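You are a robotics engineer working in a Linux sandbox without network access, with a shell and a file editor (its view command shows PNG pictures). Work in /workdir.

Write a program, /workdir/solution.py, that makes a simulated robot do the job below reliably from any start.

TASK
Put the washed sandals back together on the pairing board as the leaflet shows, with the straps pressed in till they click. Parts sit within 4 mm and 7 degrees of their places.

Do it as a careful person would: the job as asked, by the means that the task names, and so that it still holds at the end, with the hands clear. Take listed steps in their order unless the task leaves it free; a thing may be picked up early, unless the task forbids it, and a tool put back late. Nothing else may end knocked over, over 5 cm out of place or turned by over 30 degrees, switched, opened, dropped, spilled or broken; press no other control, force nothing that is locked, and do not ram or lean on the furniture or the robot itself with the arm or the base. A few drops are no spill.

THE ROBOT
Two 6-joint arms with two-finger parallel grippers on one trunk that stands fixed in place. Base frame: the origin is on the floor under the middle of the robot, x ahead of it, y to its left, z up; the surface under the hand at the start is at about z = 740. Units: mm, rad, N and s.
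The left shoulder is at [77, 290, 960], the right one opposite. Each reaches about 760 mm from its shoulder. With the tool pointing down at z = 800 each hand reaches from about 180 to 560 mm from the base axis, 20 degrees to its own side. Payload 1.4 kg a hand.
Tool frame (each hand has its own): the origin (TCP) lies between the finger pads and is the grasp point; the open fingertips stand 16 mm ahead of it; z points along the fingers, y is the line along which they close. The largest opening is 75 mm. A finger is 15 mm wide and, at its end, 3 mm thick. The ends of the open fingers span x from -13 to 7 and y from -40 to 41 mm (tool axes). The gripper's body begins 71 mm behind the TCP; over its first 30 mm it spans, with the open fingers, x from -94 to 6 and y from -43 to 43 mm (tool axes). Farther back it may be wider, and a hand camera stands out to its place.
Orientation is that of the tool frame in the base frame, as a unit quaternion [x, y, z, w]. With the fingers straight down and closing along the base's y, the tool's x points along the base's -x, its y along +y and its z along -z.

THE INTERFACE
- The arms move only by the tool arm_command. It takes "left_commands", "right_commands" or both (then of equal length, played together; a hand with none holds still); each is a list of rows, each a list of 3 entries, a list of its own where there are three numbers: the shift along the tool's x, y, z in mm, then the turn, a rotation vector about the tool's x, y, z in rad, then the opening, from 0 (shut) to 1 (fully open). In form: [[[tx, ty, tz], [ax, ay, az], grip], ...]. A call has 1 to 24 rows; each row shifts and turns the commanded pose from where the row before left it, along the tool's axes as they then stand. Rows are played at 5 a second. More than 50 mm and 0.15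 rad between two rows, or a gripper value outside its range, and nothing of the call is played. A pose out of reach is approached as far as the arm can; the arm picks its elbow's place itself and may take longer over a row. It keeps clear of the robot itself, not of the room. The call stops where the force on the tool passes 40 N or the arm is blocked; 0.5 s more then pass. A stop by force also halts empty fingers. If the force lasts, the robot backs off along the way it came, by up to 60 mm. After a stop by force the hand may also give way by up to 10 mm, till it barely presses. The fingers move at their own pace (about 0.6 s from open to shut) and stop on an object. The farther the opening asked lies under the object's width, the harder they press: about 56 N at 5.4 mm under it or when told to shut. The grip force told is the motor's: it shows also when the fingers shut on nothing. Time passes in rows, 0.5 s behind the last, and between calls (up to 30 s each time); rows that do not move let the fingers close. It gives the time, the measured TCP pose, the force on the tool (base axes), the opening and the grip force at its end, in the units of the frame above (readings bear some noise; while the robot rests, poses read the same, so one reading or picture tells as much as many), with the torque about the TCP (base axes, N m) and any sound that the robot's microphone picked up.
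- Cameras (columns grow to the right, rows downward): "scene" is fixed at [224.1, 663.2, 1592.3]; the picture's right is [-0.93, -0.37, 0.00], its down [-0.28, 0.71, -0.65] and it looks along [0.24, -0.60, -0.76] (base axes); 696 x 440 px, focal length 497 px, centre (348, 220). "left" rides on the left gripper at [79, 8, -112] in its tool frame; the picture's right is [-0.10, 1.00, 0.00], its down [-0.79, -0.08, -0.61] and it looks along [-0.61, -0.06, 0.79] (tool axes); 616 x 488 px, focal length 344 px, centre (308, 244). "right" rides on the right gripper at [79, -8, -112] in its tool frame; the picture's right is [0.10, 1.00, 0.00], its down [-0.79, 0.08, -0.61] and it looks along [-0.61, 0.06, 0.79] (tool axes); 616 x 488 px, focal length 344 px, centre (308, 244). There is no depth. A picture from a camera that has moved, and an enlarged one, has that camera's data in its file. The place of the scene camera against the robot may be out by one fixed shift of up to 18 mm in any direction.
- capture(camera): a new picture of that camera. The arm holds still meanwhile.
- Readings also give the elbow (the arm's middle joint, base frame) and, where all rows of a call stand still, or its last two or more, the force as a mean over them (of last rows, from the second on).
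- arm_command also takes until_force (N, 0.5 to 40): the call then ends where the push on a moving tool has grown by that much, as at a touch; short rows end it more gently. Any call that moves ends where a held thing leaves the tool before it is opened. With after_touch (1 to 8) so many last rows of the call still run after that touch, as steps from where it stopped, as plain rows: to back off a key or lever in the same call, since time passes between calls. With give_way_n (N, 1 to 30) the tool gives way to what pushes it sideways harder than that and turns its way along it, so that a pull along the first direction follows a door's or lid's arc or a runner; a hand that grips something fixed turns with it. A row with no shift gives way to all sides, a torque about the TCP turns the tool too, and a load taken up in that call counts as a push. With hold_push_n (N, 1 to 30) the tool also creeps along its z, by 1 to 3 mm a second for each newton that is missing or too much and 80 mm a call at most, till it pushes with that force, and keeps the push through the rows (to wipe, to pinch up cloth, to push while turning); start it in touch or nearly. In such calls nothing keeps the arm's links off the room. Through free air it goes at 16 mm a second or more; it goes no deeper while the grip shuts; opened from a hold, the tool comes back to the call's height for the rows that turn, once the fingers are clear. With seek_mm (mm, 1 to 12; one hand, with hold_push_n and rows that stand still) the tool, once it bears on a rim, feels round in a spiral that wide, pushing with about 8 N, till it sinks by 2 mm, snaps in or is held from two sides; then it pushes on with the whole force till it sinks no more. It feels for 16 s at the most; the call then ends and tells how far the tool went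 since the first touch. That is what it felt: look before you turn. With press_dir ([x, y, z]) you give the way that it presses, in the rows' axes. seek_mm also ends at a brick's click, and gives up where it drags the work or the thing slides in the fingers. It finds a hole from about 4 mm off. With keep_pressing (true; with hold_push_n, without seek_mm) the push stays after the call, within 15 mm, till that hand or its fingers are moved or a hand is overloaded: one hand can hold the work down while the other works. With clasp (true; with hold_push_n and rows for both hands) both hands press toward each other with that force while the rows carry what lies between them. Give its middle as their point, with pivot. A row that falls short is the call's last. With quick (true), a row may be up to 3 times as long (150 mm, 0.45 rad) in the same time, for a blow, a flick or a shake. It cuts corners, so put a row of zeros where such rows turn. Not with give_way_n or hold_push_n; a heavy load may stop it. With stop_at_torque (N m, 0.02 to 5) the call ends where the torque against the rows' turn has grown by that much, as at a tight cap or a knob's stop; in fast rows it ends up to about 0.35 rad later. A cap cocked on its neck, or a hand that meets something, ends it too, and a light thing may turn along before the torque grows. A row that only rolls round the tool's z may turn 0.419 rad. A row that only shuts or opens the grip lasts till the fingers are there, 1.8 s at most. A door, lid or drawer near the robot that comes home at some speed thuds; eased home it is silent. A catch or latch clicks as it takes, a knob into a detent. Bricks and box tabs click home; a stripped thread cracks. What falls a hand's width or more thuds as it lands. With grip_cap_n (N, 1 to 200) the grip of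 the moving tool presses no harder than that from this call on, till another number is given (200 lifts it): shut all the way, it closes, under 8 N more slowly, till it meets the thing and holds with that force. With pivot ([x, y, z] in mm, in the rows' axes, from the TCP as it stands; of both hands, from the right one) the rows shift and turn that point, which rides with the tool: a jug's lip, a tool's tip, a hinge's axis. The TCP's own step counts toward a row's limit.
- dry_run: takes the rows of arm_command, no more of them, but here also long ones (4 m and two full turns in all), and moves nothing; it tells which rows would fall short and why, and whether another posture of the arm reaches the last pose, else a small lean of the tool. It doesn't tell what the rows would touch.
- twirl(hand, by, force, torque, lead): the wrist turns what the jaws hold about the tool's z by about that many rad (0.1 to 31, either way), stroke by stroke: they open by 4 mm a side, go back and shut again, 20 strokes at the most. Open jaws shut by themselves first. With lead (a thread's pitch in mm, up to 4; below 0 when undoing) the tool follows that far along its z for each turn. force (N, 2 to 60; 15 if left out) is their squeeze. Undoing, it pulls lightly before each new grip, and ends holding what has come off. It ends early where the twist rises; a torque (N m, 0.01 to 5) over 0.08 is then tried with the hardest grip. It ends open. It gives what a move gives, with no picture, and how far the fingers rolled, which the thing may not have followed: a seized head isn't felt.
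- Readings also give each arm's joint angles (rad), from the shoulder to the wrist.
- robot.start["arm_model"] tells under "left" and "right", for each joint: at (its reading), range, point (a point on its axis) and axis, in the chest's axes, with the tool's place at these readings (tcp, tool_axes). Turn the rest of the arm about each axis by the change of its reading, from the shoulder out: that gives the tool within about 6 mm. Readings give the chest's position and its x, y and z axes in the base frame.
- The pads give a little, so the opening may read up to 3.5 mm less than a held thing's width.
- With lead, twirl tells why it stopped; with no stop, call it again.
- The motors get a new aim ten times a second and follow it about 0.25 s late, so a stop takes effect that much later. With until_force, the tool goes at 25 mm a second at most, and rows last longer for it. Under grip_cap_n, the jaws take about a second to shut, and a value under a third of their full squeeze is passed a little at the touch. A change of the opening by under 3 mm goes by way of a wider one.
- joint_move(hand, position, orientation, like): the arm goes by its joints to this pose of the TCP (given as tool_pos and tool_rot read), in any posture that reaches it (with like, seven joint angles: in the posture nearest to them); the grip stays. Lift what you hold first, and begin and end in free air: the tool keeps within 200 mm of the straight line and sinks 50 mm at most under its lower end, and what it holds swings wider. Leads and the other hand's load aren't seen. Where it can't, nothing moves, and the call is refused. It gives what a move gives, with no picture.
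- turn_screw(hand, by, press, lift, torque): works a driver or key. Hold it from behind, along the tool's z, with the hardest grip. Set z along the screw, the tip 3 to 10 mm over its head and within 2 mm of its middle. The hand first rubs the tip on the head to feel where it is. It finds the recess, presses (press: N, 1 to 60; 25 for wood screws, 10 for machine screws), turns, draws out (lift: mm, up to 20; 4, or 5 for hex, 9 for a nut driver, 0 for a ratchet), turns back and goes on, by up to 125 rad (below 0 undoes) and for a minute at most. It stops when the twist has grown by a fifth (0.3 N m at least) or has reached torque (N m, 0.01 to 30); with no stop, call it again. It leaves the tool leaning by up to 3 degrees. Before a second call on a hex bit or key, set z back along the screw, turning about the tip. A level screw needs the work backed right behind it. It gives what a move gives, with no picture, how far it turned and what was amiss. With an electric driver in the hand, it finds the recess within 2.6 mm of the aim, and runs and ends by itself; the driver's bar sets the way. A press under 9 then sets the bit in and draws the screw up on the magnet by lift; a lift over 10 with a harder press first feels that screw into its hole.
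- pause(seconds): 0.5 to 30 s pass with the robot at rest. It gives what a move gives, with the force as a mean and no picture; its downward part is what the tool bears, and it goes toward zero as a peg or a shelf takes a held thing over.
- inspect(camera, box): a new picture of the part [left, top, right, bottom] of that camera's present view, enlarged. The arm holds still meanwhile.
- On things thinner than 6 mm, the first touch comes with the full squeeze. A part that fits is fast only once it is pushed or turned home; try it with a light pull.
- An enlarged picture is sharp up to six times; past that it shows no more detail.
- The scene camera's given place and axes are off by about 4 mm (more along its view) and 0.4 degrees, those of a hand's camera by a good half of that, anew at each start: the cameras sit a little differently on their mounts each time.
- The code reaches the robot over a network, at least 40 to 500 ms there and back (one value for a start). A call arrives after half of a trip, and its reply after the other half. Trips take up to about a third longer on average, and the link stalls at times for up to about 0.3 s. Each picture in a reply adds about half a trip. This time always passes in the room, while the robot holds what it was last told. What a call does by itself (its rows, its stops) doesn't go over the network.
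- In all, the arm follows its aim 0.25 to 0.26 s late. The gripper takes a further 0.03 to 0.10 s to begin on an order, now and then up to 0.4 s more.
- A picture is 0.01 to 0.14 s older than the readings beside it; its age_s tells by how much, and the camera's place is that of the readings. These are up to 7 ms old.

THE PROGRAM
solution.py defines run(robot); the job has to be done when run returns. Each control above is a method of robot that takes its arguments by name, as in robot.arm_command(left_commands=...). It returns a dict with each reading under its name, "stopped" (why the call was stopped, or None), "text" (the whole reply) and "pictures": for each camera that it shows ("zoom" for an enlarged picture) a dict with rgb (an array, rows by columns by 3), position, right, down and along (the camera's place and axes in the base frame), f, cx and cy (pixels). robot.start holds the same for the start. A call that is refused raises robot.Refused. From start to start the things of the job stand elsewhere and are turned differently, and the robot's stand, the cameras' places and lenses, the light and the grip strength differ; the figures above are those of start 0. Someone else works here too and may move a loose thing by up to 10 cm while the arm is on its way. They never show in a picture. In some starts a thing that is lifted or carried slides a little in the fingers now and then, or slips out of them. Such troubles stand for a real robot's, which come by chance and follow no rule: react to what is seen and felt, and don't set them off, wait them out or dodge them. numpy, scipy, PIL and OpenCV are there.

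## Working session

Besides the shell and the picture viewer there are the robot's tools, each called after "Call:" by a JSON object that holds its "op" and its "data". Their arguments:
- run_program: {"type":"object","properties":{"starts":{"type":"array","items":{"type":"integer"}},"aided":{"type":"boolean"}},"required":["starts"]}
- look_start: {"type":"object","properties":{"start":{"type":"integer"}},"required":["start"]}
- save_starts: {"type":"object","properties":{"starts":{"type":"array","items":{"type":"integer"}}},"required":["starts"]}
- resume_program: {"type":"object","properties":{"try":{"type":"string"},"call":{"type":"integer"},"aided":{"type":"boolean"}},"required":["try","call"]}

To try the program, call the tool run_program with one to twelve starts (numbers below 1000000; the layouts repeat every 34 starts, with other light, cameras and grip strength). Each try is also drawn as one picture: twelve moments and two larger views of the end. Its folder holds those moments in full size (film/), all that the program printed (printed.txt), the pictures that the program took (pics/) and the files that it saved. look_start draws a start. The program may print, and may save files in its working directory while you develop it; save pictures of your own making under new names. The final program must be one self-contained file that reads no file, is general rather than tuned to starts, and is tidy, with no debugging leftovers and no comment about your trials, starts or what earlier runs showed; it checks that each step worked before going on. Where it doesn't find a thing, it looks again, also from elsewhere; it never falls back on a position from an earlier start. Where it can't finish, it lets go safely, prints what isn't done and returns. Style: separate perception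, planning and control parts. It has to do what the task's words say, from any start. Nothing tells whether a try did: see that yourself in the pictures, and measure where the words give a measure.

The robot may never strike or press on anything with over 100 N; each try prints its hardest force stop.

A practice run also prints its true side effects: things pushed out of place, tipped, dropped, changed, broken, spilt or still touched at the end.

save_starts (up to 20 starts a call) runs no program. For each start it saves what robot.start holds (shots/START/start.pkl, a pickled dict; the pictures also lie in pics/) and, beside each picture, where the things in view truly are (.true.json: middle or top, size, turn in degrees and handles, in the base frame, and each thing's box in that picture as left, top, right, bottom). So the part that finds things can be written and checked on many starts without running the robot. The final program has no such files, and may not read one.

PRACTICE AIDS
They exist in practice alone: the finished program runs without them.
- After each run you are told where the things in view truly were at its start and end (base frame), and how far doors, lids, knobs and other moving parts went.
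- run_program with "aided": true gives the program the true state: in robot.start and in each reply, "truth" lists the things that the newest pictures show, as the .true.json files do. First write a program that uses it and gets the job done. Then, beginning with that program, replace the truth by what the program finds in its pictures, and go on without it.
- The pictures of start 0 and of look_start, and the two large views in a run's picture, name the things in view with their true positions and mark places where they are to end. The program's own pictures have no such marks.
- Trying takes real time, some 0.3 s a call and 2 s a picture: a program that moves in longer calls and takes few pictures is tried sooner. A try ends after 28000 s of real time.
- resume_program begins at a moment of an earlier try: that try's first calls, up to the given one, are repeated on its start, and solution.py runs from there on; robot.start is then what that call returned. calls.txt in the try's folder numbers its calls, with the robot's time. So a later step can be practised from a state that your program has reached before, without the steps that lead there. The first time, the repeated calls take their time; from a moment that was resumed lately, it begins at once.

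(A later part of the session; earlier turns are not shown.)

```bash
cd /workdir && wc -l src/*.py && cat src/h_*.py
```

```text
   178 src/a_geom.py
   193 src/b_shapes.py
   208 src/c_edges.py
   172 src/d_world.py
   213 src/e_find.py
   331 src/f_plan.py
   138 src/g_arm.py
   536 src/h_job.py
    56 src/x_base.py
   105 src/x_debug.py
    26 src/x_exp.py
    33 src/x_probe.py
    13 src/x_run.py
  2202 total
# ======================================================================================
# Control: looking and moving about, picking things up and putting them down.
# ======================================================================================

# Points of the left half of the table that a survey looks at, in two rounds.
SURVEY_POINTS = [[(430, 80), (380, 340), (560, 360), (690, 300)], [(330, 40), (480, 540), (760, 320), (300, 480)]]
# The doubt about a part's pose for each radian that the closing fingers have to turn it.
TWISTED = np.array([6.0, 3.0, 3.0, 0.2, 0.1, 0.3])


def survey_views(turns):
    """Views of the whole table, as (hand, point, distance, from which side)."""
    return [(hand, np.array([x, y * SIDE[hand], TABLE_Z]), 400, turn * SIDE[hand])
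            for turn in turns for points in SURVEY_POINTS for hand in HANDS for x, y in points]


def nearer_hand(point):
    return "left" if point[1] > 0 else "right"


def views_of(point, distance):
    hand = nearer_hand(point)
    hands = [hand, OTHER[hand] if abs(point[1]) < 150 else hand, hand]
    return [(hand, np.array([*point[:2], TABLE_Z]), distance, turn * SIDE[hand]) for hand, turn in zip(hands, (0, -1.0, 0.9))]


class Bench:
    """The robot with what it knows of its table."""

    def __init__(self, robot, kinds):
        self.robot, self.world, self.chance = robot, World(kinds), np.random.default_rng(0)
        self.arms = {hand: Arm(robot, self.world, hand) for hand in HANDS}
        self.first_pictures = {hand: Picture(robot.start["pictures"][hand]) for hand in HANDS}
        self.board, self.parked, self.taken_at = self.world.things[0], set(), {}
        for hand in HANDS:
            self.world.find_mount(hand, self.first_pictures[hand])

    def planner(self, thing=None):
        return Planner(self.world, thing, self.chance)

    def loose(self):
        return [thing for thing in self.world.riders(None) if thing is not self.board]

    def misfit(self, thing, T):
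        """A thing's shift and turn from a pose."""
        offsets = [offset_of(inv(T) @ self.world.pose_of(thing) @ twin) for twin in thing.kind.twins]
        return min(offsets, key=lambda offset: norm(offset[3:]))

    def picture(self, hand, points=None):
        """A new picture from a hand, enlarged on these points if there are any."""
        whole = self.first_pictures[hand]
        if points is None:
            return Picture(self.robot.capture(camera=hand)["pictures"][hand], whole.grey)
        pixels = whole.pixels(apply(inv(self.world.camera(hand)), points)).clip(0, whole.size)
        size = whole.size * np.clip(((np.ptp(pixels, axis=0) + 30) / whole.size).max(), 0.25, 1.0)
        corner = ((pixels.min(0) + pixels.max(0) - size) / 2).clip(0, whole.size - size)
        box = np.round([*corner, *(corner + size)]).astype(int).tolist()
        return Picture(self.robot.inspect(camera=hand, box=box)["pictures"]["zoom"], whole.grey)

    def look_round(self, hand):
        search = Search(self.world, hand, self.picture(hand))
        search.check_known([self.board] + self.loose(), self.loose())
        search.find_missing()

    def take_view(self, hand, *view):
        self.travel(hand, self.planner().viewpoint(hand, *view))
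        self.look_round(hand)

    def look_for_lost(self, hands=HANDS):
        """Look for missing things where they were last seen."""
        for thing in self.world.things:
            if thing.pose is None and thing.last_place is not None and nearer_hand(thing.last_place) in hands:
                for view in views_of(thing.last_place, 330):
                    if thing.pose is None:
                        self.take_view(*view)
                thing.last_place = None

    def survey(self, turns, enough, things):
        """Take one view of the table after another, till any or all of these things are found."""
        self.look_for_lost()
        for view in survey_views(turns):
            if enough(thing.pose is not None for thing in things):
                return
            self.take_view(*view)
            self.look_for_lost(view[:1])

    def travel(self, hand, joints, load=None):
        self.park(OTHER[hand])
        self.parked.discard(hand)
        arm = self.arms[hand]
        if load is None:
            arm.grip = 1.0
        arm.move(*self.planner(load).route(hand, joints), pace=42.0 if load is None else 30.0)

    def park(self, hand):
        if hand not in self.parked:
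            rest = hand_down((270, 450 * SIDE[hand], 960), 0.6 * SIDE[hand], 0.2)
            self.arms[hand].move(*self.planner().route(hand, solve_joints(hand, rest)[0]), still=2)
            self.parked.add(hand)

    def pick(self, thing, plan):
        world, hand, arm = self.world, plan.hand, self.arms[plan.hand]
        planner, planned = self.planner(thing), thing.pose
        self.travel(hand, planner.raised(hand, drawn_up(planned @ plan.grasp, 28), 27))
        self.look_round(hand)
        if thing.pose is None or np.any(np.abs(self.misfit(thing, planned)) > 12 * FREE):
            raise Mishap("it is not where it was seen before")
        grasp = min((twin @ plan.grasp for twin in thing.kind.twins),
                    key=lambda G: norm(turn_of(inv(planned @ plan.grasp) @ thing.pose @ G)))
        arm.grip = plan.opening / FULL_OPENING
        self.reach_round(hand, thing, grasp)
        arm.set_fingers(0, rows=3)
        twist = abs(yaw_of(plan.twist))
        if not -4 < arm.opening - plan.width < 4 + 20 * twist or arm.opening < EMPTY_GRIP:
            world.forget(thing)
            raise Mishap("the fingers did not close on it")
        self.taken_at[hand] = world.pose_of(hand)
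        along_pads = offset_of(inv(self.taken_at[hand]) @ thing.pose @ grasp) * (1, 0, 1, 0, 1, 0)
        held = pose(*along_pads.reshape(2, 3)) @ inv(grasp) @ plan.twist
        world.put(thing, self.taken_at[hand] @ held, 1.5 * HELD + twist * TWISTED, hand)
        arm.move(planner.raised(hand, world.pose_of(hand), 25), planner.raised(hand, world.pose_of(hand), 45), pace=15.0)
        self.look_at_load(hand, thing, 2.0)

    def reach_round(self, hand, thing, grasp):
        """Bring the open fingers down on either side of a thing."""
        world, arm = self.world, self.arms[hand]
        slack, short = np.array([2.5, 3.5, 1.6] if thing.kind.flat else [3.5, 3.5, 3.0]), np.zeros(6)
        for attempt in range(6):
            above, goal = (world.joints_for(hand, drawn_up(thing.pose @ grasp, rise)) + short
                           for rise in (16 if attempt else 28, 0))
            if not np.isfinite(strain(goal, 0.5)):
                raise Mishap("it is too far away for this grasp")
            arm.follow([*paced([arm.joints, above], 12.0), above, *paced([above, goal], 12.0)], still=4)
            short += 0.7 * np.clip(goal - arm.joints - short, -0.03, 0.03)
            world.loosen(thing, RESTING + 0.2 * FREE)
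            if not world.observe(hand, self.picture(hand), thing, 0.5):
                world.forget(thing)
                raise Mishap("it is not between the fingers")
            gap = (inv(thing.pose) @ world.pose_of(hand) - grasp)[:3, 3]
            if np.all(np.abs(gap) < slack * (1 + 0.15 * attempt)):
                return
        raise Mishap("the fingers do not get round it")

    def look_at_load(self, hand, thing, slide, base=None, points=None):
        """See how a held thing sits in the fingers now, and where its base is. False if that is not seen."""
        world = self.world
        if self.arms[hand].opening < EMPTY_GRIP:
            raise Mishap("it has slipped out of the fingers")
        picture = self.picture(hand, points)
        if base not in (None, self.board):
            world.loosen(base, slide * RESTING)
        base_seen = base is None or world.observe(hand, picture, base, 0.5)
        if not Search(world, hand, picture).find_load(thing, slide):
            raise Mishap("it is not seen in the fingers")
        return base_seen or world.observe(hand, picture, base, 0.5)

    def put_down(self, hand, thing, goal, checked=True):
        """Carry a thing over a place and lower it till it rests on what is there."""
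        world, arm, planner = self.world, self.arms[hand], self.planner(thing)
        points = apply(goal, thing.kind.underside)
        goal = shifted(goal, np.max(world.heights(points, [thing] + world.riders(thing)) - points[:, 2]) * UP)
        self.travel(hand, planner.raised(hand, goal @ inv(thing.pose), 35), thing)
        if checked:
            self.look_at_load(hand, thing, 1.0)
        tool = goal @ inv(thing.pose)
        lowest = apply(tool, np.vstack(hand_points(arm.opening)))[:, 2].min()
        arm.follow(paced([arm.joints, planner.raised(hand, tool, max(-2.0, TABLE_Z + 2 - lowest))], 10.0))
        if checked and world.pose_of(thing)[2, 3] - goal[2, 3] > max(0.0, TABLE_Z - lowest) + 10:
            raise Mishap("it has not come down")
        world.forget(thing)
        self.withdraw(hand)
        self.look_round(hand)

    def withdraw(self, hand):
        """Open the fingers, a little at first, draw them off the way they came onto the thing, and lift them."""
        arm, planner = self.arms[hand], self.planner()
        arm.relax()
        arm.set_fingers(arm.opening + np.clip(2 * arm.opening, 8, 18), rows=2)
        here = self.world.pose_of(hand)
        taken_at = self.taken_at.pop(hand, here)
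        off = here @ inv(taken_at) @ drawn_up(taken_at, 25)
        off[2, 3] = max(off[2, 3], here[2, 3] + 3)
        arm.move(planner.raised(hand, off, 0), planner.raised(hand, off, here[2, 3] + 55 - off[2, 3]), pace=15.0, still=2)
        arm.set_fingers(FULL_OPENING)

    def free_hands(self):
        """After a mishap: put down what is still held, and lift the hand clear."""
        for hand in set(HANDS) - self.parked:
            for thing in self.world.riders(hand):
                if self.arms[hand].opening > EMPTY_GRIP:
                    place = self.planner(thing).nearest_free_place(hand)
                    return self.put_down(hand, thing, self.taken_at[hand] @ thing.pose if place is None else place, checked=False)
                self.world.forget(thing)
            self.withdraw(hand)


# ======================================================================================
# Control: the job.
# ======================================================================================

MOST_TRIES = 12
HOVER_GAP = 3.5
# After each miss, a part is aimed this far aside from where its seat is seen.
ASIDE = [(0, 0), (0, 0), (0, 0.9), (0, -0.9), (0.8, 0), (-0.8, 0), (0, 1.8), (0, -1.8)]
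PUSHES, ROCKING = (4.0, 3.0, 3.0), (0.0, 0.045, -0.04)
SLOTS_IN_VIEW = level(oblong(-15, 0, 130, 110), 0)
SANDAL_IN_VIEW = np.vstack([level(oblong(0, 0, 210, 110), 0), level(oblong(10, 0, 90, 40), 72)])


class Fitting:
    """How a part goes down between pegs, rim or slots that are this deep.

    It has to pass through the pose `mouth`, counted from its seat, with its lowest edge within `play` in x and y,
    and is then dipped so much farther.
    """

    def __init__(self, depth, mouth, play, dip):
        self.depth, self.mouth, self.play, self.dip = depth, mouth, np.array(play), dip


BETWEEN_PEGS = Fitting(PEG_HEIGHT, pose((0, 0, 1.5)), (1.4, 1.4), 4.0)
INSIDE_RIM = Fitting(5.0, pose((0.8, 0, 6.9), (0, -0.028, 0)), (1.4, 0.7), 7.0)
INTO_SLOTS = Fitting(TAB_LENGTH, pose((0, 0, TAB_LENGTH)), (0.85, 0.85), 7.0)


class Seat:
    """Where a part belongs: its place on a base, and how it fits in there."""

    def __init__(self, world, side, name, kind, base, place, fitting):
        self.world, self.side, self.name, self.kind, self.base = world, side, f"{side} {name}", kind, base
        self.place, self.fitting, self.tries = pose(place), fitting, 0

    @property
    def part(self):
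        return next((thing for thing in self.world.riders(self.base) if thing.kind is self.kind), None)

    def moved(self, place, T):
        """A pose on the base, shifted and turned by T about this seat."""
        return self.place @ T @ inv(self.place) @ place


def leaflet_steps(world):
    """The seats of each step of the leaflet, in its order."""
    board, soles = world.things[0], dict(zip(HANDS, world.things[1:3]))
    yield [Seat(world, side, "sole", SOLES[side], board, (*SEAT * (1, SIDE[side]), 0), BETWEEN_PEGS) for side in HANDS]
    yield [Seat(world, side, "footbed", BEDS[side], soles[side], SOLE_FLOOR * UP, INSIDE_RIM) for side in HANDS]
    for name, colour in (("toe strap", YELLOW), ("instep strap", RED)):
        place = (STRAP_X[colour], 0, SOLE_HEIGHT - TAB_LENGTH)
        yield [Seat(world, side, name, STRAPS[colour], soles[side], place, INTO_SLOTS) for side in HANDS]


class Job(Bench):
    def __init__(self, robot):
        kinds = [("board", BOARD)] + [(f"{side} sole", SOLES[side]) for side in HANDS]
        kinds += [(f"{side} footbed", BEDS[side]) for side in HANDS]
        kinds += [("toe strap", STRAPS[YELLOW])] * 2 + [("instep strap", STRAPS[RED])] * 2
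        super().__init__(robot, kinds)
        self.steps = list(leaflet_steps(self.world))
        self.seats, self.sole_seats = sum(self.steps, []), dict(zip(HANDS, self.steps[0]))

    def run(self):
        self.guarded("survey", self.begin)
        for _ in range(3):
            while (seat := self.next_seat()) is not None:
                seat.tries += 1
                if not self.guarded(seat.name, self.advance, seat) and seat.tries % 2 == 0:
                    self.guarded("check", self.check_seats)
            self.guarded("check", self.check_seats)
            if self.next_seat() is None:
                break
        for hand in HANDS:
            self.guarded("parking", self.park, hand)
        empty = [seat.name for seat in self.seats if seat.part is None]
        print("Not done: " + ", ".join(empty) if empty else "Both sandals are together.")

    def guarded(self, name, step, *args):
        """Take a step. If it goes wrong, say so and get the hands free."""
        try:
            step(*args)
            return True
        except Mishap as mishap:
            print(f"{name}: {mishap}")
        for _ in range(3):
            try:
                self.free_hands()
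                break
            except Mishap as mishap:
                print(f"{name}, letting go: {mishap}")
        return False

    def begin(self):
        for arm in self.arms.values():
            arm.reset_aim()
        self.survey([0.0], all, self.world.things)

    def next_seat(self):
        """An empty seat of the first step that is not done, unless that step has been given up."""
        for step in self.steps:
            empty = [seat for seat in step if seat.part is None]
            if empty:
                seat = min(empty, key=lambda seat: seat.tries // 4)
                return seat if seat.tries < MOST_TRIES else None
        return None

    def home(self, seat):
        return self.world.pose_of(seat.base) @ seat.place

    def new_click(self):
        """Whether more straps have clicked home than are counted as seated."""
        seated = sum(seat.part is not None and not seat.kind.flat for seat in self.seats)
        return sum(arm.clicks for arm in self.arms.values()) > seated

    def foot_heights(self, thing, seat):
        return apply(inv(self.home(seat)) @ self.world.pose_of(thing), thing.kind.feet)[:, 2]

    def sits(self, thing, seat):
        error = self.misfit(thing, self.home(seat))
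        return norm(error[:2]) < 4 and abs(error[5]) < 0.1 and self.foot_heights(thing, seat).max() < 0.65 * seat.fitting.depth

    def advance(self, seat):
        """Bring a seat's part one carry nearer to it."""
        thing = self.part_for(seat)
        if self.sits(thing, seat) and (seat.kind.flat or self.new_click()):
            self.world.put(thing, thing.pose, FREE, seat.base)
            return
        plan, others = None, [other for other in self.loose() if other is not thing]
        in_the_way = [other for other in others if self.distance(other, seat.kind, self.home(seat)) < 8]
        if not in_the_way:
            plan = self.planner(thing).transfer(self.arrivals(seat, [0.0]), whim=0.3 * (seat.tries - 1))
            in_the_way = [other for other in others for T in (thing.pose, self.home(seat))
                          if self.distance(other, seat.kind, T) < 70]
        while plan is None and in_the_way:
            thing = in_the_way.pop(self.chance.integers(len(in_the_way)))
            plan = self.planner(thing).transfer()
        if plan is None:
            self.world.forget(self.part_for(seat))
            raise Mishap("no hand can get at it")
        self.pick(thing, plan)
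        if plan.final:
            self.put_in(plan.hand, thing, seat)
        else:
            self.put_down(plan.hand, thing, plan.goal)

    def distance(self, thing, kind, T):
        """About how far, seen from above, a thing is from a part of this kind at this pose."""
        own, other = apply(thing.pose, thing.kind.underside), apply(T, kind.underside)
        return norm((own[:, None] - other)[..., :2]).min()

    def part_for(self, seat):
        spare = [thing for thing in self.world.things if thing.kind is seat.kind and thing.carrier is None]
        self.survey([0.0, 0.9, -0.9], any, spare)
        found = [thing for thing in spare if thing.pose is not None]
        if not found:
            seat.tries += MOST_TRIES // 2
            raise Mishap("it was not found")
        return max(found, key=lambda thing: SIDE[seat.side] * thing.pose[1, 3] + 2000 * self.sits(thing, seat))

    def arrivals(self, seat, tilts):
        """The poses in which a part may arrive at its seat."""
        T = shifted(self.home(seat), 4 * UP)
        return np.array([T @ pose(turn=(0, tilt, 0)) @ twin for twin in seat.kind.twins for tilt in tilts])

    def put_in(self, hand, thing, seat):
        world = self.world
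        for rise in (36, 24):
            tool = world.pose_of(seat.base) @ self.way_in(hand, thing, seat) @ inv(thing.pose)
            self.travel(hand, self.planner(thing).raised(hand, tool, rise), thing)
            if self.look_at_load(hand, thing, 1.0, seat.base):
                break
        insert = {BETWEEN_PEGS: self.lay_sole, INSIDE_RIM: self.lay_footbed, INTO_SLOTS: self.press_strap}[seat.fitting]
        try:
            insert(hand, thing, seat, self.way_in(hand, thing, seat))
        except Mishap:
            if not self.new_click():
                raise
        if seat.kind.flat:
            world.put(thing, world.pose_of(thing), 2 * FREE, seat.base)
        else:
            world.put(thing, self.home(seat), 0.5 * FREE, seat.base)
            self.centre_sandal(hand, self.sole_seats[seat.side])
        self.withdraw(hand)
        if seat.kind.flat and self.doubtful(hand, [seat]):
            self.check_seats()

    def way_in(self, hand, thing, seat):
        """The pose on its base that a part can best be brought to, as it sits in the fingers."""
        tilts = [0.0, 0.03, -0.03] if seat.kind.flat else [0.0, 0.04, -0.04, 0.08, -0.08]
        goals = self.arrivals(seat, tilts)
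        tools = goals @ inv(thing.pose)
        costs = strain(self.world.joints_for(hand, tools), 0.5) + 30 * np.tile(np.abs(tilts), len(seat.kind.twins))
        costs += self.planner(thing).ground.crowding(shifted(tools, 3 * UP), self.arms[hand].opening)
        if not np.isfinite(costs).any():
            raise Mishap("it sits too crookedly in the fingers")
        return inv(self.world.pose_of(seat.base)) @ shifted(goals[costs.argmin()], -4 * UP)

    def lay_sole(self, hand, thing, seat, place):
        """Set a sole down between its pegs, and again while it lands off their middle."""
        for attempt in range(7):
            heights = self.dip_in(hand, thing, seat, place)
            off = self.misfit(thing, self.home(seat))[:2]
            down = heights.mean() < 4 and heights.max() < seat.fitting.depth - 1.5
            if down and norm(off) < 1.7 + 0.6 * attempt:
                return
            place = shifted(place, (*-0.4 * off.clip(-3, 3), 0))
        raise Mishap("it does not go down between the pegs")

    def lay_footbed(self, hand, thing, seat, place):
        """Lower a footbed into its sole heel first, so that the rim guides the rest of it."""
        def pressed_in():
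            self.arms[hand].push_down(3.0)
            return self.look_closely(hand, thing, seat, 0.7).max() < seat.fitting.depth - 0.8

        for aside in ASIDE:
            if self.dip_in(hand, thing, seat, shifted(place, (*aside, 0))).min() < seat.fitting.depth - 1.8:
                if pressed_in():
                    return
                self.bring_home(hand, thing, seat, place)
                if pressed_in():
                    return
                self.arms[hand].relax()
        raise Mishap("it does not go into the sole")

    def press_strap(self, hand, thing, seat, place):
        """Dip a strap's tabs into their slots and press on it till it clicks, rocking it from tab to tab if need be."""
        for aside in ASIDE:
            if self.dip_in(hand, thing, seat, shifted(place, (*aside, 0))).max() < seat.fitting.depth - 1.5:
                for roll in np.copysign(1, self.misfit(thing, self.home(seat))[1]) * np.array(ROCKING):
                    if not self.new_click():
                        self.bring_home(hand, thing, seat, seat.moved(place, pose(turn=(roll, 0, 0))))
                        self.press_till_click(self.arms[hand])
            if self.new_click():
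                return
        raise Mishap("it does not click into its slots")

    def press_till_click(self, arm):
        for force in PUSHES:
            if not self.new_click():
                arm.push_down(force)
        arm.relax()

    def centre_sandal(self, hand, seat):
        """With a strap that has clicked still in the fingers, draw its sandal back to the middle between the pegs."""
        world = self.world
        for attempt in range(4):
            picture = self.picture(hand)
            world.loosen(seat.part, RESTING)
            if not (world.observe(hand, picture, self.board) and world.observe(hand, picture, seat.part)):
                return
            back = inv(world.pose_of(seat.part)) @ self.home(seat)
            middles = level([(x, 0) for x in STRAP_X.values()], 0)
            if norm((apply(back, middles) - middles)[:, :2]).max() < 1.7 + 0.2 * attempt:
                return
            slide = flat_pose(*back[:2, 3], 0, yaw_of(back))
            self.bring_to(hand, self.home(seat) @ slide @ inv(self.home(seat)) @ world.pose_of(hand))

    def bring_home(self, hand, thing, seat, place):
        """Go on to a part's place in its sole, drawing the sole half way back to the middle between the pegs."""
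        sole = self.world.pose_of(seat.base)
        back = (self.home(self.sole_seats[seat.side]) - sole)[:3, 3] * (0.5, 0.5, 0)
        self.bring_to(hand, shifted(sole, back.clip(-1.5, 1.5)) @ place @ inv(thing.pose))

    def bring_to(self, hand, T):
        arm = self.arms[hand]
        arm.follow(np.linspace(arm.joints, self.world.joints_for(hand, T), 4)[1:], still=2)

    def dip_in(self, hand, thing, seat, place):
        """Line a part up just over its seat and dip it in. Gives how high its feet still are."""
        turn = self.line_up(hand, thing, seat, seat.moved(place, seat.fitting.mouth))
        if not self.new_click():
            self.arms[hand].dip(turn)
        return self.look_closely(hand, thing, seat, 1.0)

    def line_up(self, hand, thing, seat, mouth):
        """Hover where the shoulder alone will take a part through this pose on its base. Gives the turn for that."""
        world, arm, feet, fitting = self.world, self.arms[hand], thing.kind.feet, seat.fitting
        at_mouth = apply(inv(seat.place) @ mouth, feet)[:, 2]
        play = fitting.play + 0.17 * (at_mouth - at_mouth.min())[:, None] * thing.kind.flat
        wary = arm.swoop_lag is None
        for attempt in range(8):
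            target = world.pose_of(seat.base) @ mouth
            goal = world.joints_for(hand, target @ inv(thing.pose))
            if not np.isfinite(strain(goal, 0.25)):
                raise Mishap("it has slid too far in the fingers")
            lever = -jacobian(hand, goal, target[:3, 3])[2, 1]
            arm.swoop(goal - SHOULDER * (fitting.depth - at_mouth.min() + HOVER_GAP + 2.5 * wary) / lever)
            heights = self.look_closely(hand, thing, seat, 0.3)
            target = world.pose_of(seat.base) @ mouth
            turn = (world.pose_of(thing)[2, 3] - target[2, 3]) / lever
            landing = inv(target) @ world.tool_at(hand, arm.joints + turn * SHOULDER) @ thing.pose
            miss = np.max(np.abs(apply(landing, feet) - feet)[:, :2] / play)
            if miss < 1 + 0.15 * attempt or heights.max() < fitting.depth - 2.5 or self.new_click():
                return turn + fitting.dip / lever
            wary = heights.min() < fitting.depth + 0.5
        raise Mishap("it cannot be lined up")

    def look_closely(self, hand, thing, seat, slide):
        """Look at a held part and its seat. Gives how high the part's feet still are."""
        points = None if seat.base is self.board else apply(self.home(seat), SLOTS_IN_VIEW)
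        if not self.look_at_load(hand, thing, slide, seat.base, points):
            raise Mishap(f"the {seat.base.name} is not seen in its place")
        return self.foot_heights(thing, seat)

    def doubtful(self, hand, seats):
        """Those of these seats whose parts new pictures do not show in their places."""
        world, left = self.world, []
        world.observe(hand, self.picture(hand), self.board)
        for side in sorted({seat.side for seat in seats}):
            sole_seat = self.sole_seats[side]
            picture = self.picture(hand, apply(self.home(sole_seat), SANDAL_IN_VIEW))
            if sole_seat not in seats and sole_seat.part is not None:
                world.loosen(sole_seat.part, RESTING)
                world.observe(hand, picture, sole_seat.part)
            for seat in seats:
                if seat.side == side:
                    world.loosen(seat.part, FREE)
                    if not (world.observe(hand, picture, seat.part) and self.sits(seat.part, seat)):
                        left.append(seat)
        return left

    def check_seats(self):
        """Look over the board. A part that is not seen in its place from any side counts as loose again."""
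        world, seats = self.world, [seat for seat in self.seats if seat.part is not None]
        for hand, *view in views_of(self.board.pose[:3, 3], 300) if seats else ():
            self.travel(hand, self.planner().viewpoint(hand, *view))
            seats = self.doubtful(hand, seats)
            if not seats:
                return
            for seat in seats:
                world.loosen(seat.part, 4 * FREE)
        for seat in seats:
            print(f"{seat.name}: it does not sit in its place")
            world.put(seat.part, world.pose_of(seat.part), 3 * FREE)


def run(robot):
    Job(robot).run()
```

```bash
cd /workdir && cat src/d_*.py
```

```text
# ======================================================================================
# Perception: where everything is. One Kalman filter holds the things' poses and what the
# joint readings are out by, which is partly lasting and partly changes with the posture.
# ======================================================================================

LASTING_ERROR, CHANGING_ERROR = 0.03, 0.005
FIT_ERROR = np.array([0.15, 0.15, 0.15, 0.002, 0.002, 0.002])
RESTING = np.array([1.0, 1.0, 0.0, 0.0, 0.0, 0.012])
FREE = np.array([1.0, 1.0, 1.0, 0.02, 0.02, 0.02])
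# A held part lies flat on the pads: it can slide along them and swing between them.
HELD = np.array([1.0, 0.2, 1.0, 0.004, 0.02, 0.005])
BETWEEN_PADS = np.array([0.0, 0.0, 6.0])
# Counted from the middle of the board: the table's front edge, the line on which the leaflets
# stand, and where the neighbours' leaflets and things begin.
TABLE_EDGE, LEAFLET_FOOT, OTHER_LEAFLETS, NEIGHBOURS = -220.0, 141.0, 428.0, 545.0
LEAFLET_SLOPE, LEAFLET_HEIGHT, LEAFLET_HALF_WIDTH, DRAWINGS_HALF_WIDTH = 2.0, 290.0, 214.0, 188.0
ALONG_LEAFLETS, DRAWING_HEIGHTS = np.arange(-400.0, 401, 5), (35, 50, 65, 80, 175, 188, 200)


def carried(T):
    """What a small shift and turn of a frame do to the frame that lies at T in it."""
    out = np.zeros((6, 6))
    out[:3, :3] = out[3:, 3:] = T[:3, :3].T
    out[:3, 3:] = T[:3, :3].T @ np.cross(T[:3, 3], np.eye(3))
    return out


class Thing:
    """A thing of the job. Its pose counts from its carrier: a hand, another thing or, with none, the base."""

    def __init__(self, name, kind, block):
        self.name, self.kind, self.block = name, kind, block
        self.pose, self.carrier, self.last_place = None, None, None


class World:
    def __init__(self, kinds):
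        self.arm_block = {"left": slice(0, 12), "right": slice(12, 24)}
        self.things = [Thing(name, kind, slice(24 + 6 * i, 30 + 6 * i)) for i, (name, kind) in enumerate(kinds)]
        self.errors = np.zeros(24)
        spreads = np.tile(np.repeat([LASTING_ERROR, CHANGING_ERROR], 6), 2)
        self.covariance = np.diag(np.pad(spreads, (0, 6 * len(kinds))) ** 2)
        self.mount = {hand: camera_mount(hand) for hand in HANDS}
        self.joints, self.opening = {}, {}
        self.drawings_seen, self.leaflet_looks = np.zeros((2, len(ALONG_LEAFLETS)))

    def leaflet_y(self):
        """How far to the left of the board the leaflet stands: on the stretch that shows the most drawings."""
        signs = (self.drawings_seen - 0.12 * self.leaflet_looks) / (self.leaflet_looks + 2)
        stretches = np.abs(ALONG_LEAFLETS[:, None] - ALONG_LEAFLETS) < DRAWINGS_HALF_WIDTH
        return ALONG_LEAFLETS[np.argmax(stretches @ signs - 0.002 * np.abs(ALONG_LEAFLETS))]

    def note_reading(self, hand, joints, opening):
        way = norm(joints - self.joints.get(hand, joints))
        kept = np.exp(-way / 0.8) * (1 - 0.15 * min(1.0, way / 0.01))
        rows = np.arange(24)[self.arm_block[hand]][6:]
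        self.errors[rows] *= kept
        self.covariance[rows] *= kept
        self.covariance[:, rows] *= kept
        self.covariance[rows, rows] += (1 - kept ** 2) * CHANGING_ERROR ** 2
        self.joints[hand], self.opening[hand] = joints, opening

    def joint_errors(self, hand):
        return self.errors[self.arm_block[hand]].reshape(2, 6).sum(0)

    def joints_for(self, hand, T):
        """The readings at which the tool truly has this pose."""
        return solve_joints(hand, T)[0] - self.joint_errors(hand)

    def tool_at(self, hand, joints):
        return tool_pose(hand, joints + self.joint_errors(hand))

    def pose_of(self, item):
        if item is None:
            return np.eye(4)
        if item in HANDS:
            return self.tool_at(item, self.joints[item])
        return self.pose_of(item.carrier) @ item.pose

    def camera(self, hand):
        return self.pose_of(hand) @ self.mount[hand]

    def known(self):
        return [thing for thing in self.things if thing.pose is not None]

    def riders(self, item):
        return [thing for thing in self.known() if thing.carrier == item]

    def heights(self, points, without=()):
        """How high the table or the known things stand under each point."""
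        from_above = inv(pose(1e5 * UP, (np.pi, 0, 0)))
        seen = apply(from_above, points)
        bodies = [(thing.kind.shape, from_above @ self.pose_of(thing)) for thing in self.known() if thing not in without]
        return np.maximum(1e5 - cast(seen / seen[:, 2:], bodies)[0], TABLE_Z)

    def forget(self, thing):
        for rider in self.riders(thing):
            self.forget(rider)
        thing.last_place = apply(self.pose_of(thing), thing.kind.middle)
        thing.pose = thing.carrier = None

    def put(self, thing, T, spread, carrier=None):
        """Begin anew with a thing at this pose of the base frame."""
        thing.pose, thing.carrier = inv(self.pose_of(carrier)) @ T, carrier
        self.covariance[thing.block] = self.covariance[:, thing.block] = 0
        self.loosen(thing, spread)

    def loosen(self, thing, spread):
        """Allow for a shift and turn of this size: along the base's axes or, in a hand, the tool's, about the pads."""
        T = self.pose_of(thing)
        moves = carried(shifted(thing.pose, -BETWEEN_PADS) if thing.carrier in HANDS else shifted(T, -T[:3, 3]))
        self.covariance[thing.block, thing.block] += moves @ np.diag(np.square(spread)) @ moves.T

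    def slopes(self, item, T):
        """How a pose that rides on a thing or a hand changes with the filter's state."""
        out = np.zeros((6, len(self.covariance)))
        while item is not None and item not in HANDS:
            out[:, item.block] = carried(inv(self.pose_of(item)) @ T)
            item = item.carrier
        if item is not None:
            moves = jacobian(item, self.joints[item] + self.joint_errors(item), T[:3, 3])
            out[:, self.arm_block[item]] = np.tile(np.kron(np.eye(2), T[:3, :3].T) @ moves, 2)
        return out

    def bodies(self, hand, without=()):
        """The known things and both grippers, as this hand's camera has them."""
        to_camera = inv(self.camera(hand))
        items = [(thing.kind.shape, thing) for thing in self.known() if thing not in without]
        items += [(gripper_shape(self.opening[h]), h) for h in HANDS]
        return [(shape, to_camera @ self.pose_of(item)) for shape, item in items]

    def fit(self, hand, picture, thing, start=None):
        """Lay a thing's shape onto a picture, searching as far as its place is in doubt."""
        T = self.pose_of(thing)
        guess = inv(self.camera(hand)) @ T
        slopes = self.slopes(thing, T) - self.slopes(hand, T)
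        doubt = slopes @ self.covariance @ slopes.T + np.diag(FIT_ERROR ** 2)
        spreads = np.sqrt(np.diag(doubt))
        wide = 3 * (spreads[:3].max() + 40 * spreads[3:].max()) * picture.f / norm(guess[:3, 3])
        reaches = [reach for reach in (60, 30, 14) if reach < 2 * wide] + [7, 4, 4]
        fit = Fit(picture, [(thing.kind.shape, np.eye(4))], guess, doubt, self.bodies(hand, [thing]), reaches, start)
        fit.guess, fit.slopes, fit.doubt = guess, slopes, doubt
        return fit

    def learn(self, fit):
        pull = fit.sharpness @ offset_of(inv(fit.guess) @ fit.pose) + fit.pull
        gain = self.covariance @ fit.slopes.T @ np.linalg.inv(np.eye(6) + fit.sharpness @ fit.doubt)
        step = gain @ pull
        self.covariance -= gain @ fit.sharpness @ fit.slopes @ self.covariance
        self.covariance = (self.covariance + self.covariance.T) / 2
        self.errors += step[:24]
        for thing in self.known():
            thing.pose = thing.pose @ pose(*step[thing.block].reshape(2, 3))

    def observe(self, hand, picture, thing, least_share=0.62):
        """Learn from a picture where a thing is. False if it is not about where it should be."""
        fit = self.fit(hand, picture, thing)
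        moved = offset_of(inv(fit.guess) @ fit.pose)
        good = fit.count >= 16 and fit.share > (0.45 if np.all(np.abs(moved) < 1.5 * FREE) else least_share)
        if good:
            self.learn(fit)
        return good

    def find_mount(self, hand, picture):
        """Find how the camera sits on its hand, from the fingers in its picture."""
        to_tool = carried(inv(camera_mount(hand)))
        doubt = to_tool @ np.diag([1.8, 1.8, 3.2, 0.003, 0.003, 0.003]) ** 2 @ to_tool.T
        fit = Fit(picture, [(gripper_shape(self.opening[hand]), np.eye(4))], inv(camera_mount(hand)), doubt, [], (20, 8, 4))
        if fit.share > 0.4:
            self.mount[hand] = inv(fit.pose)
```

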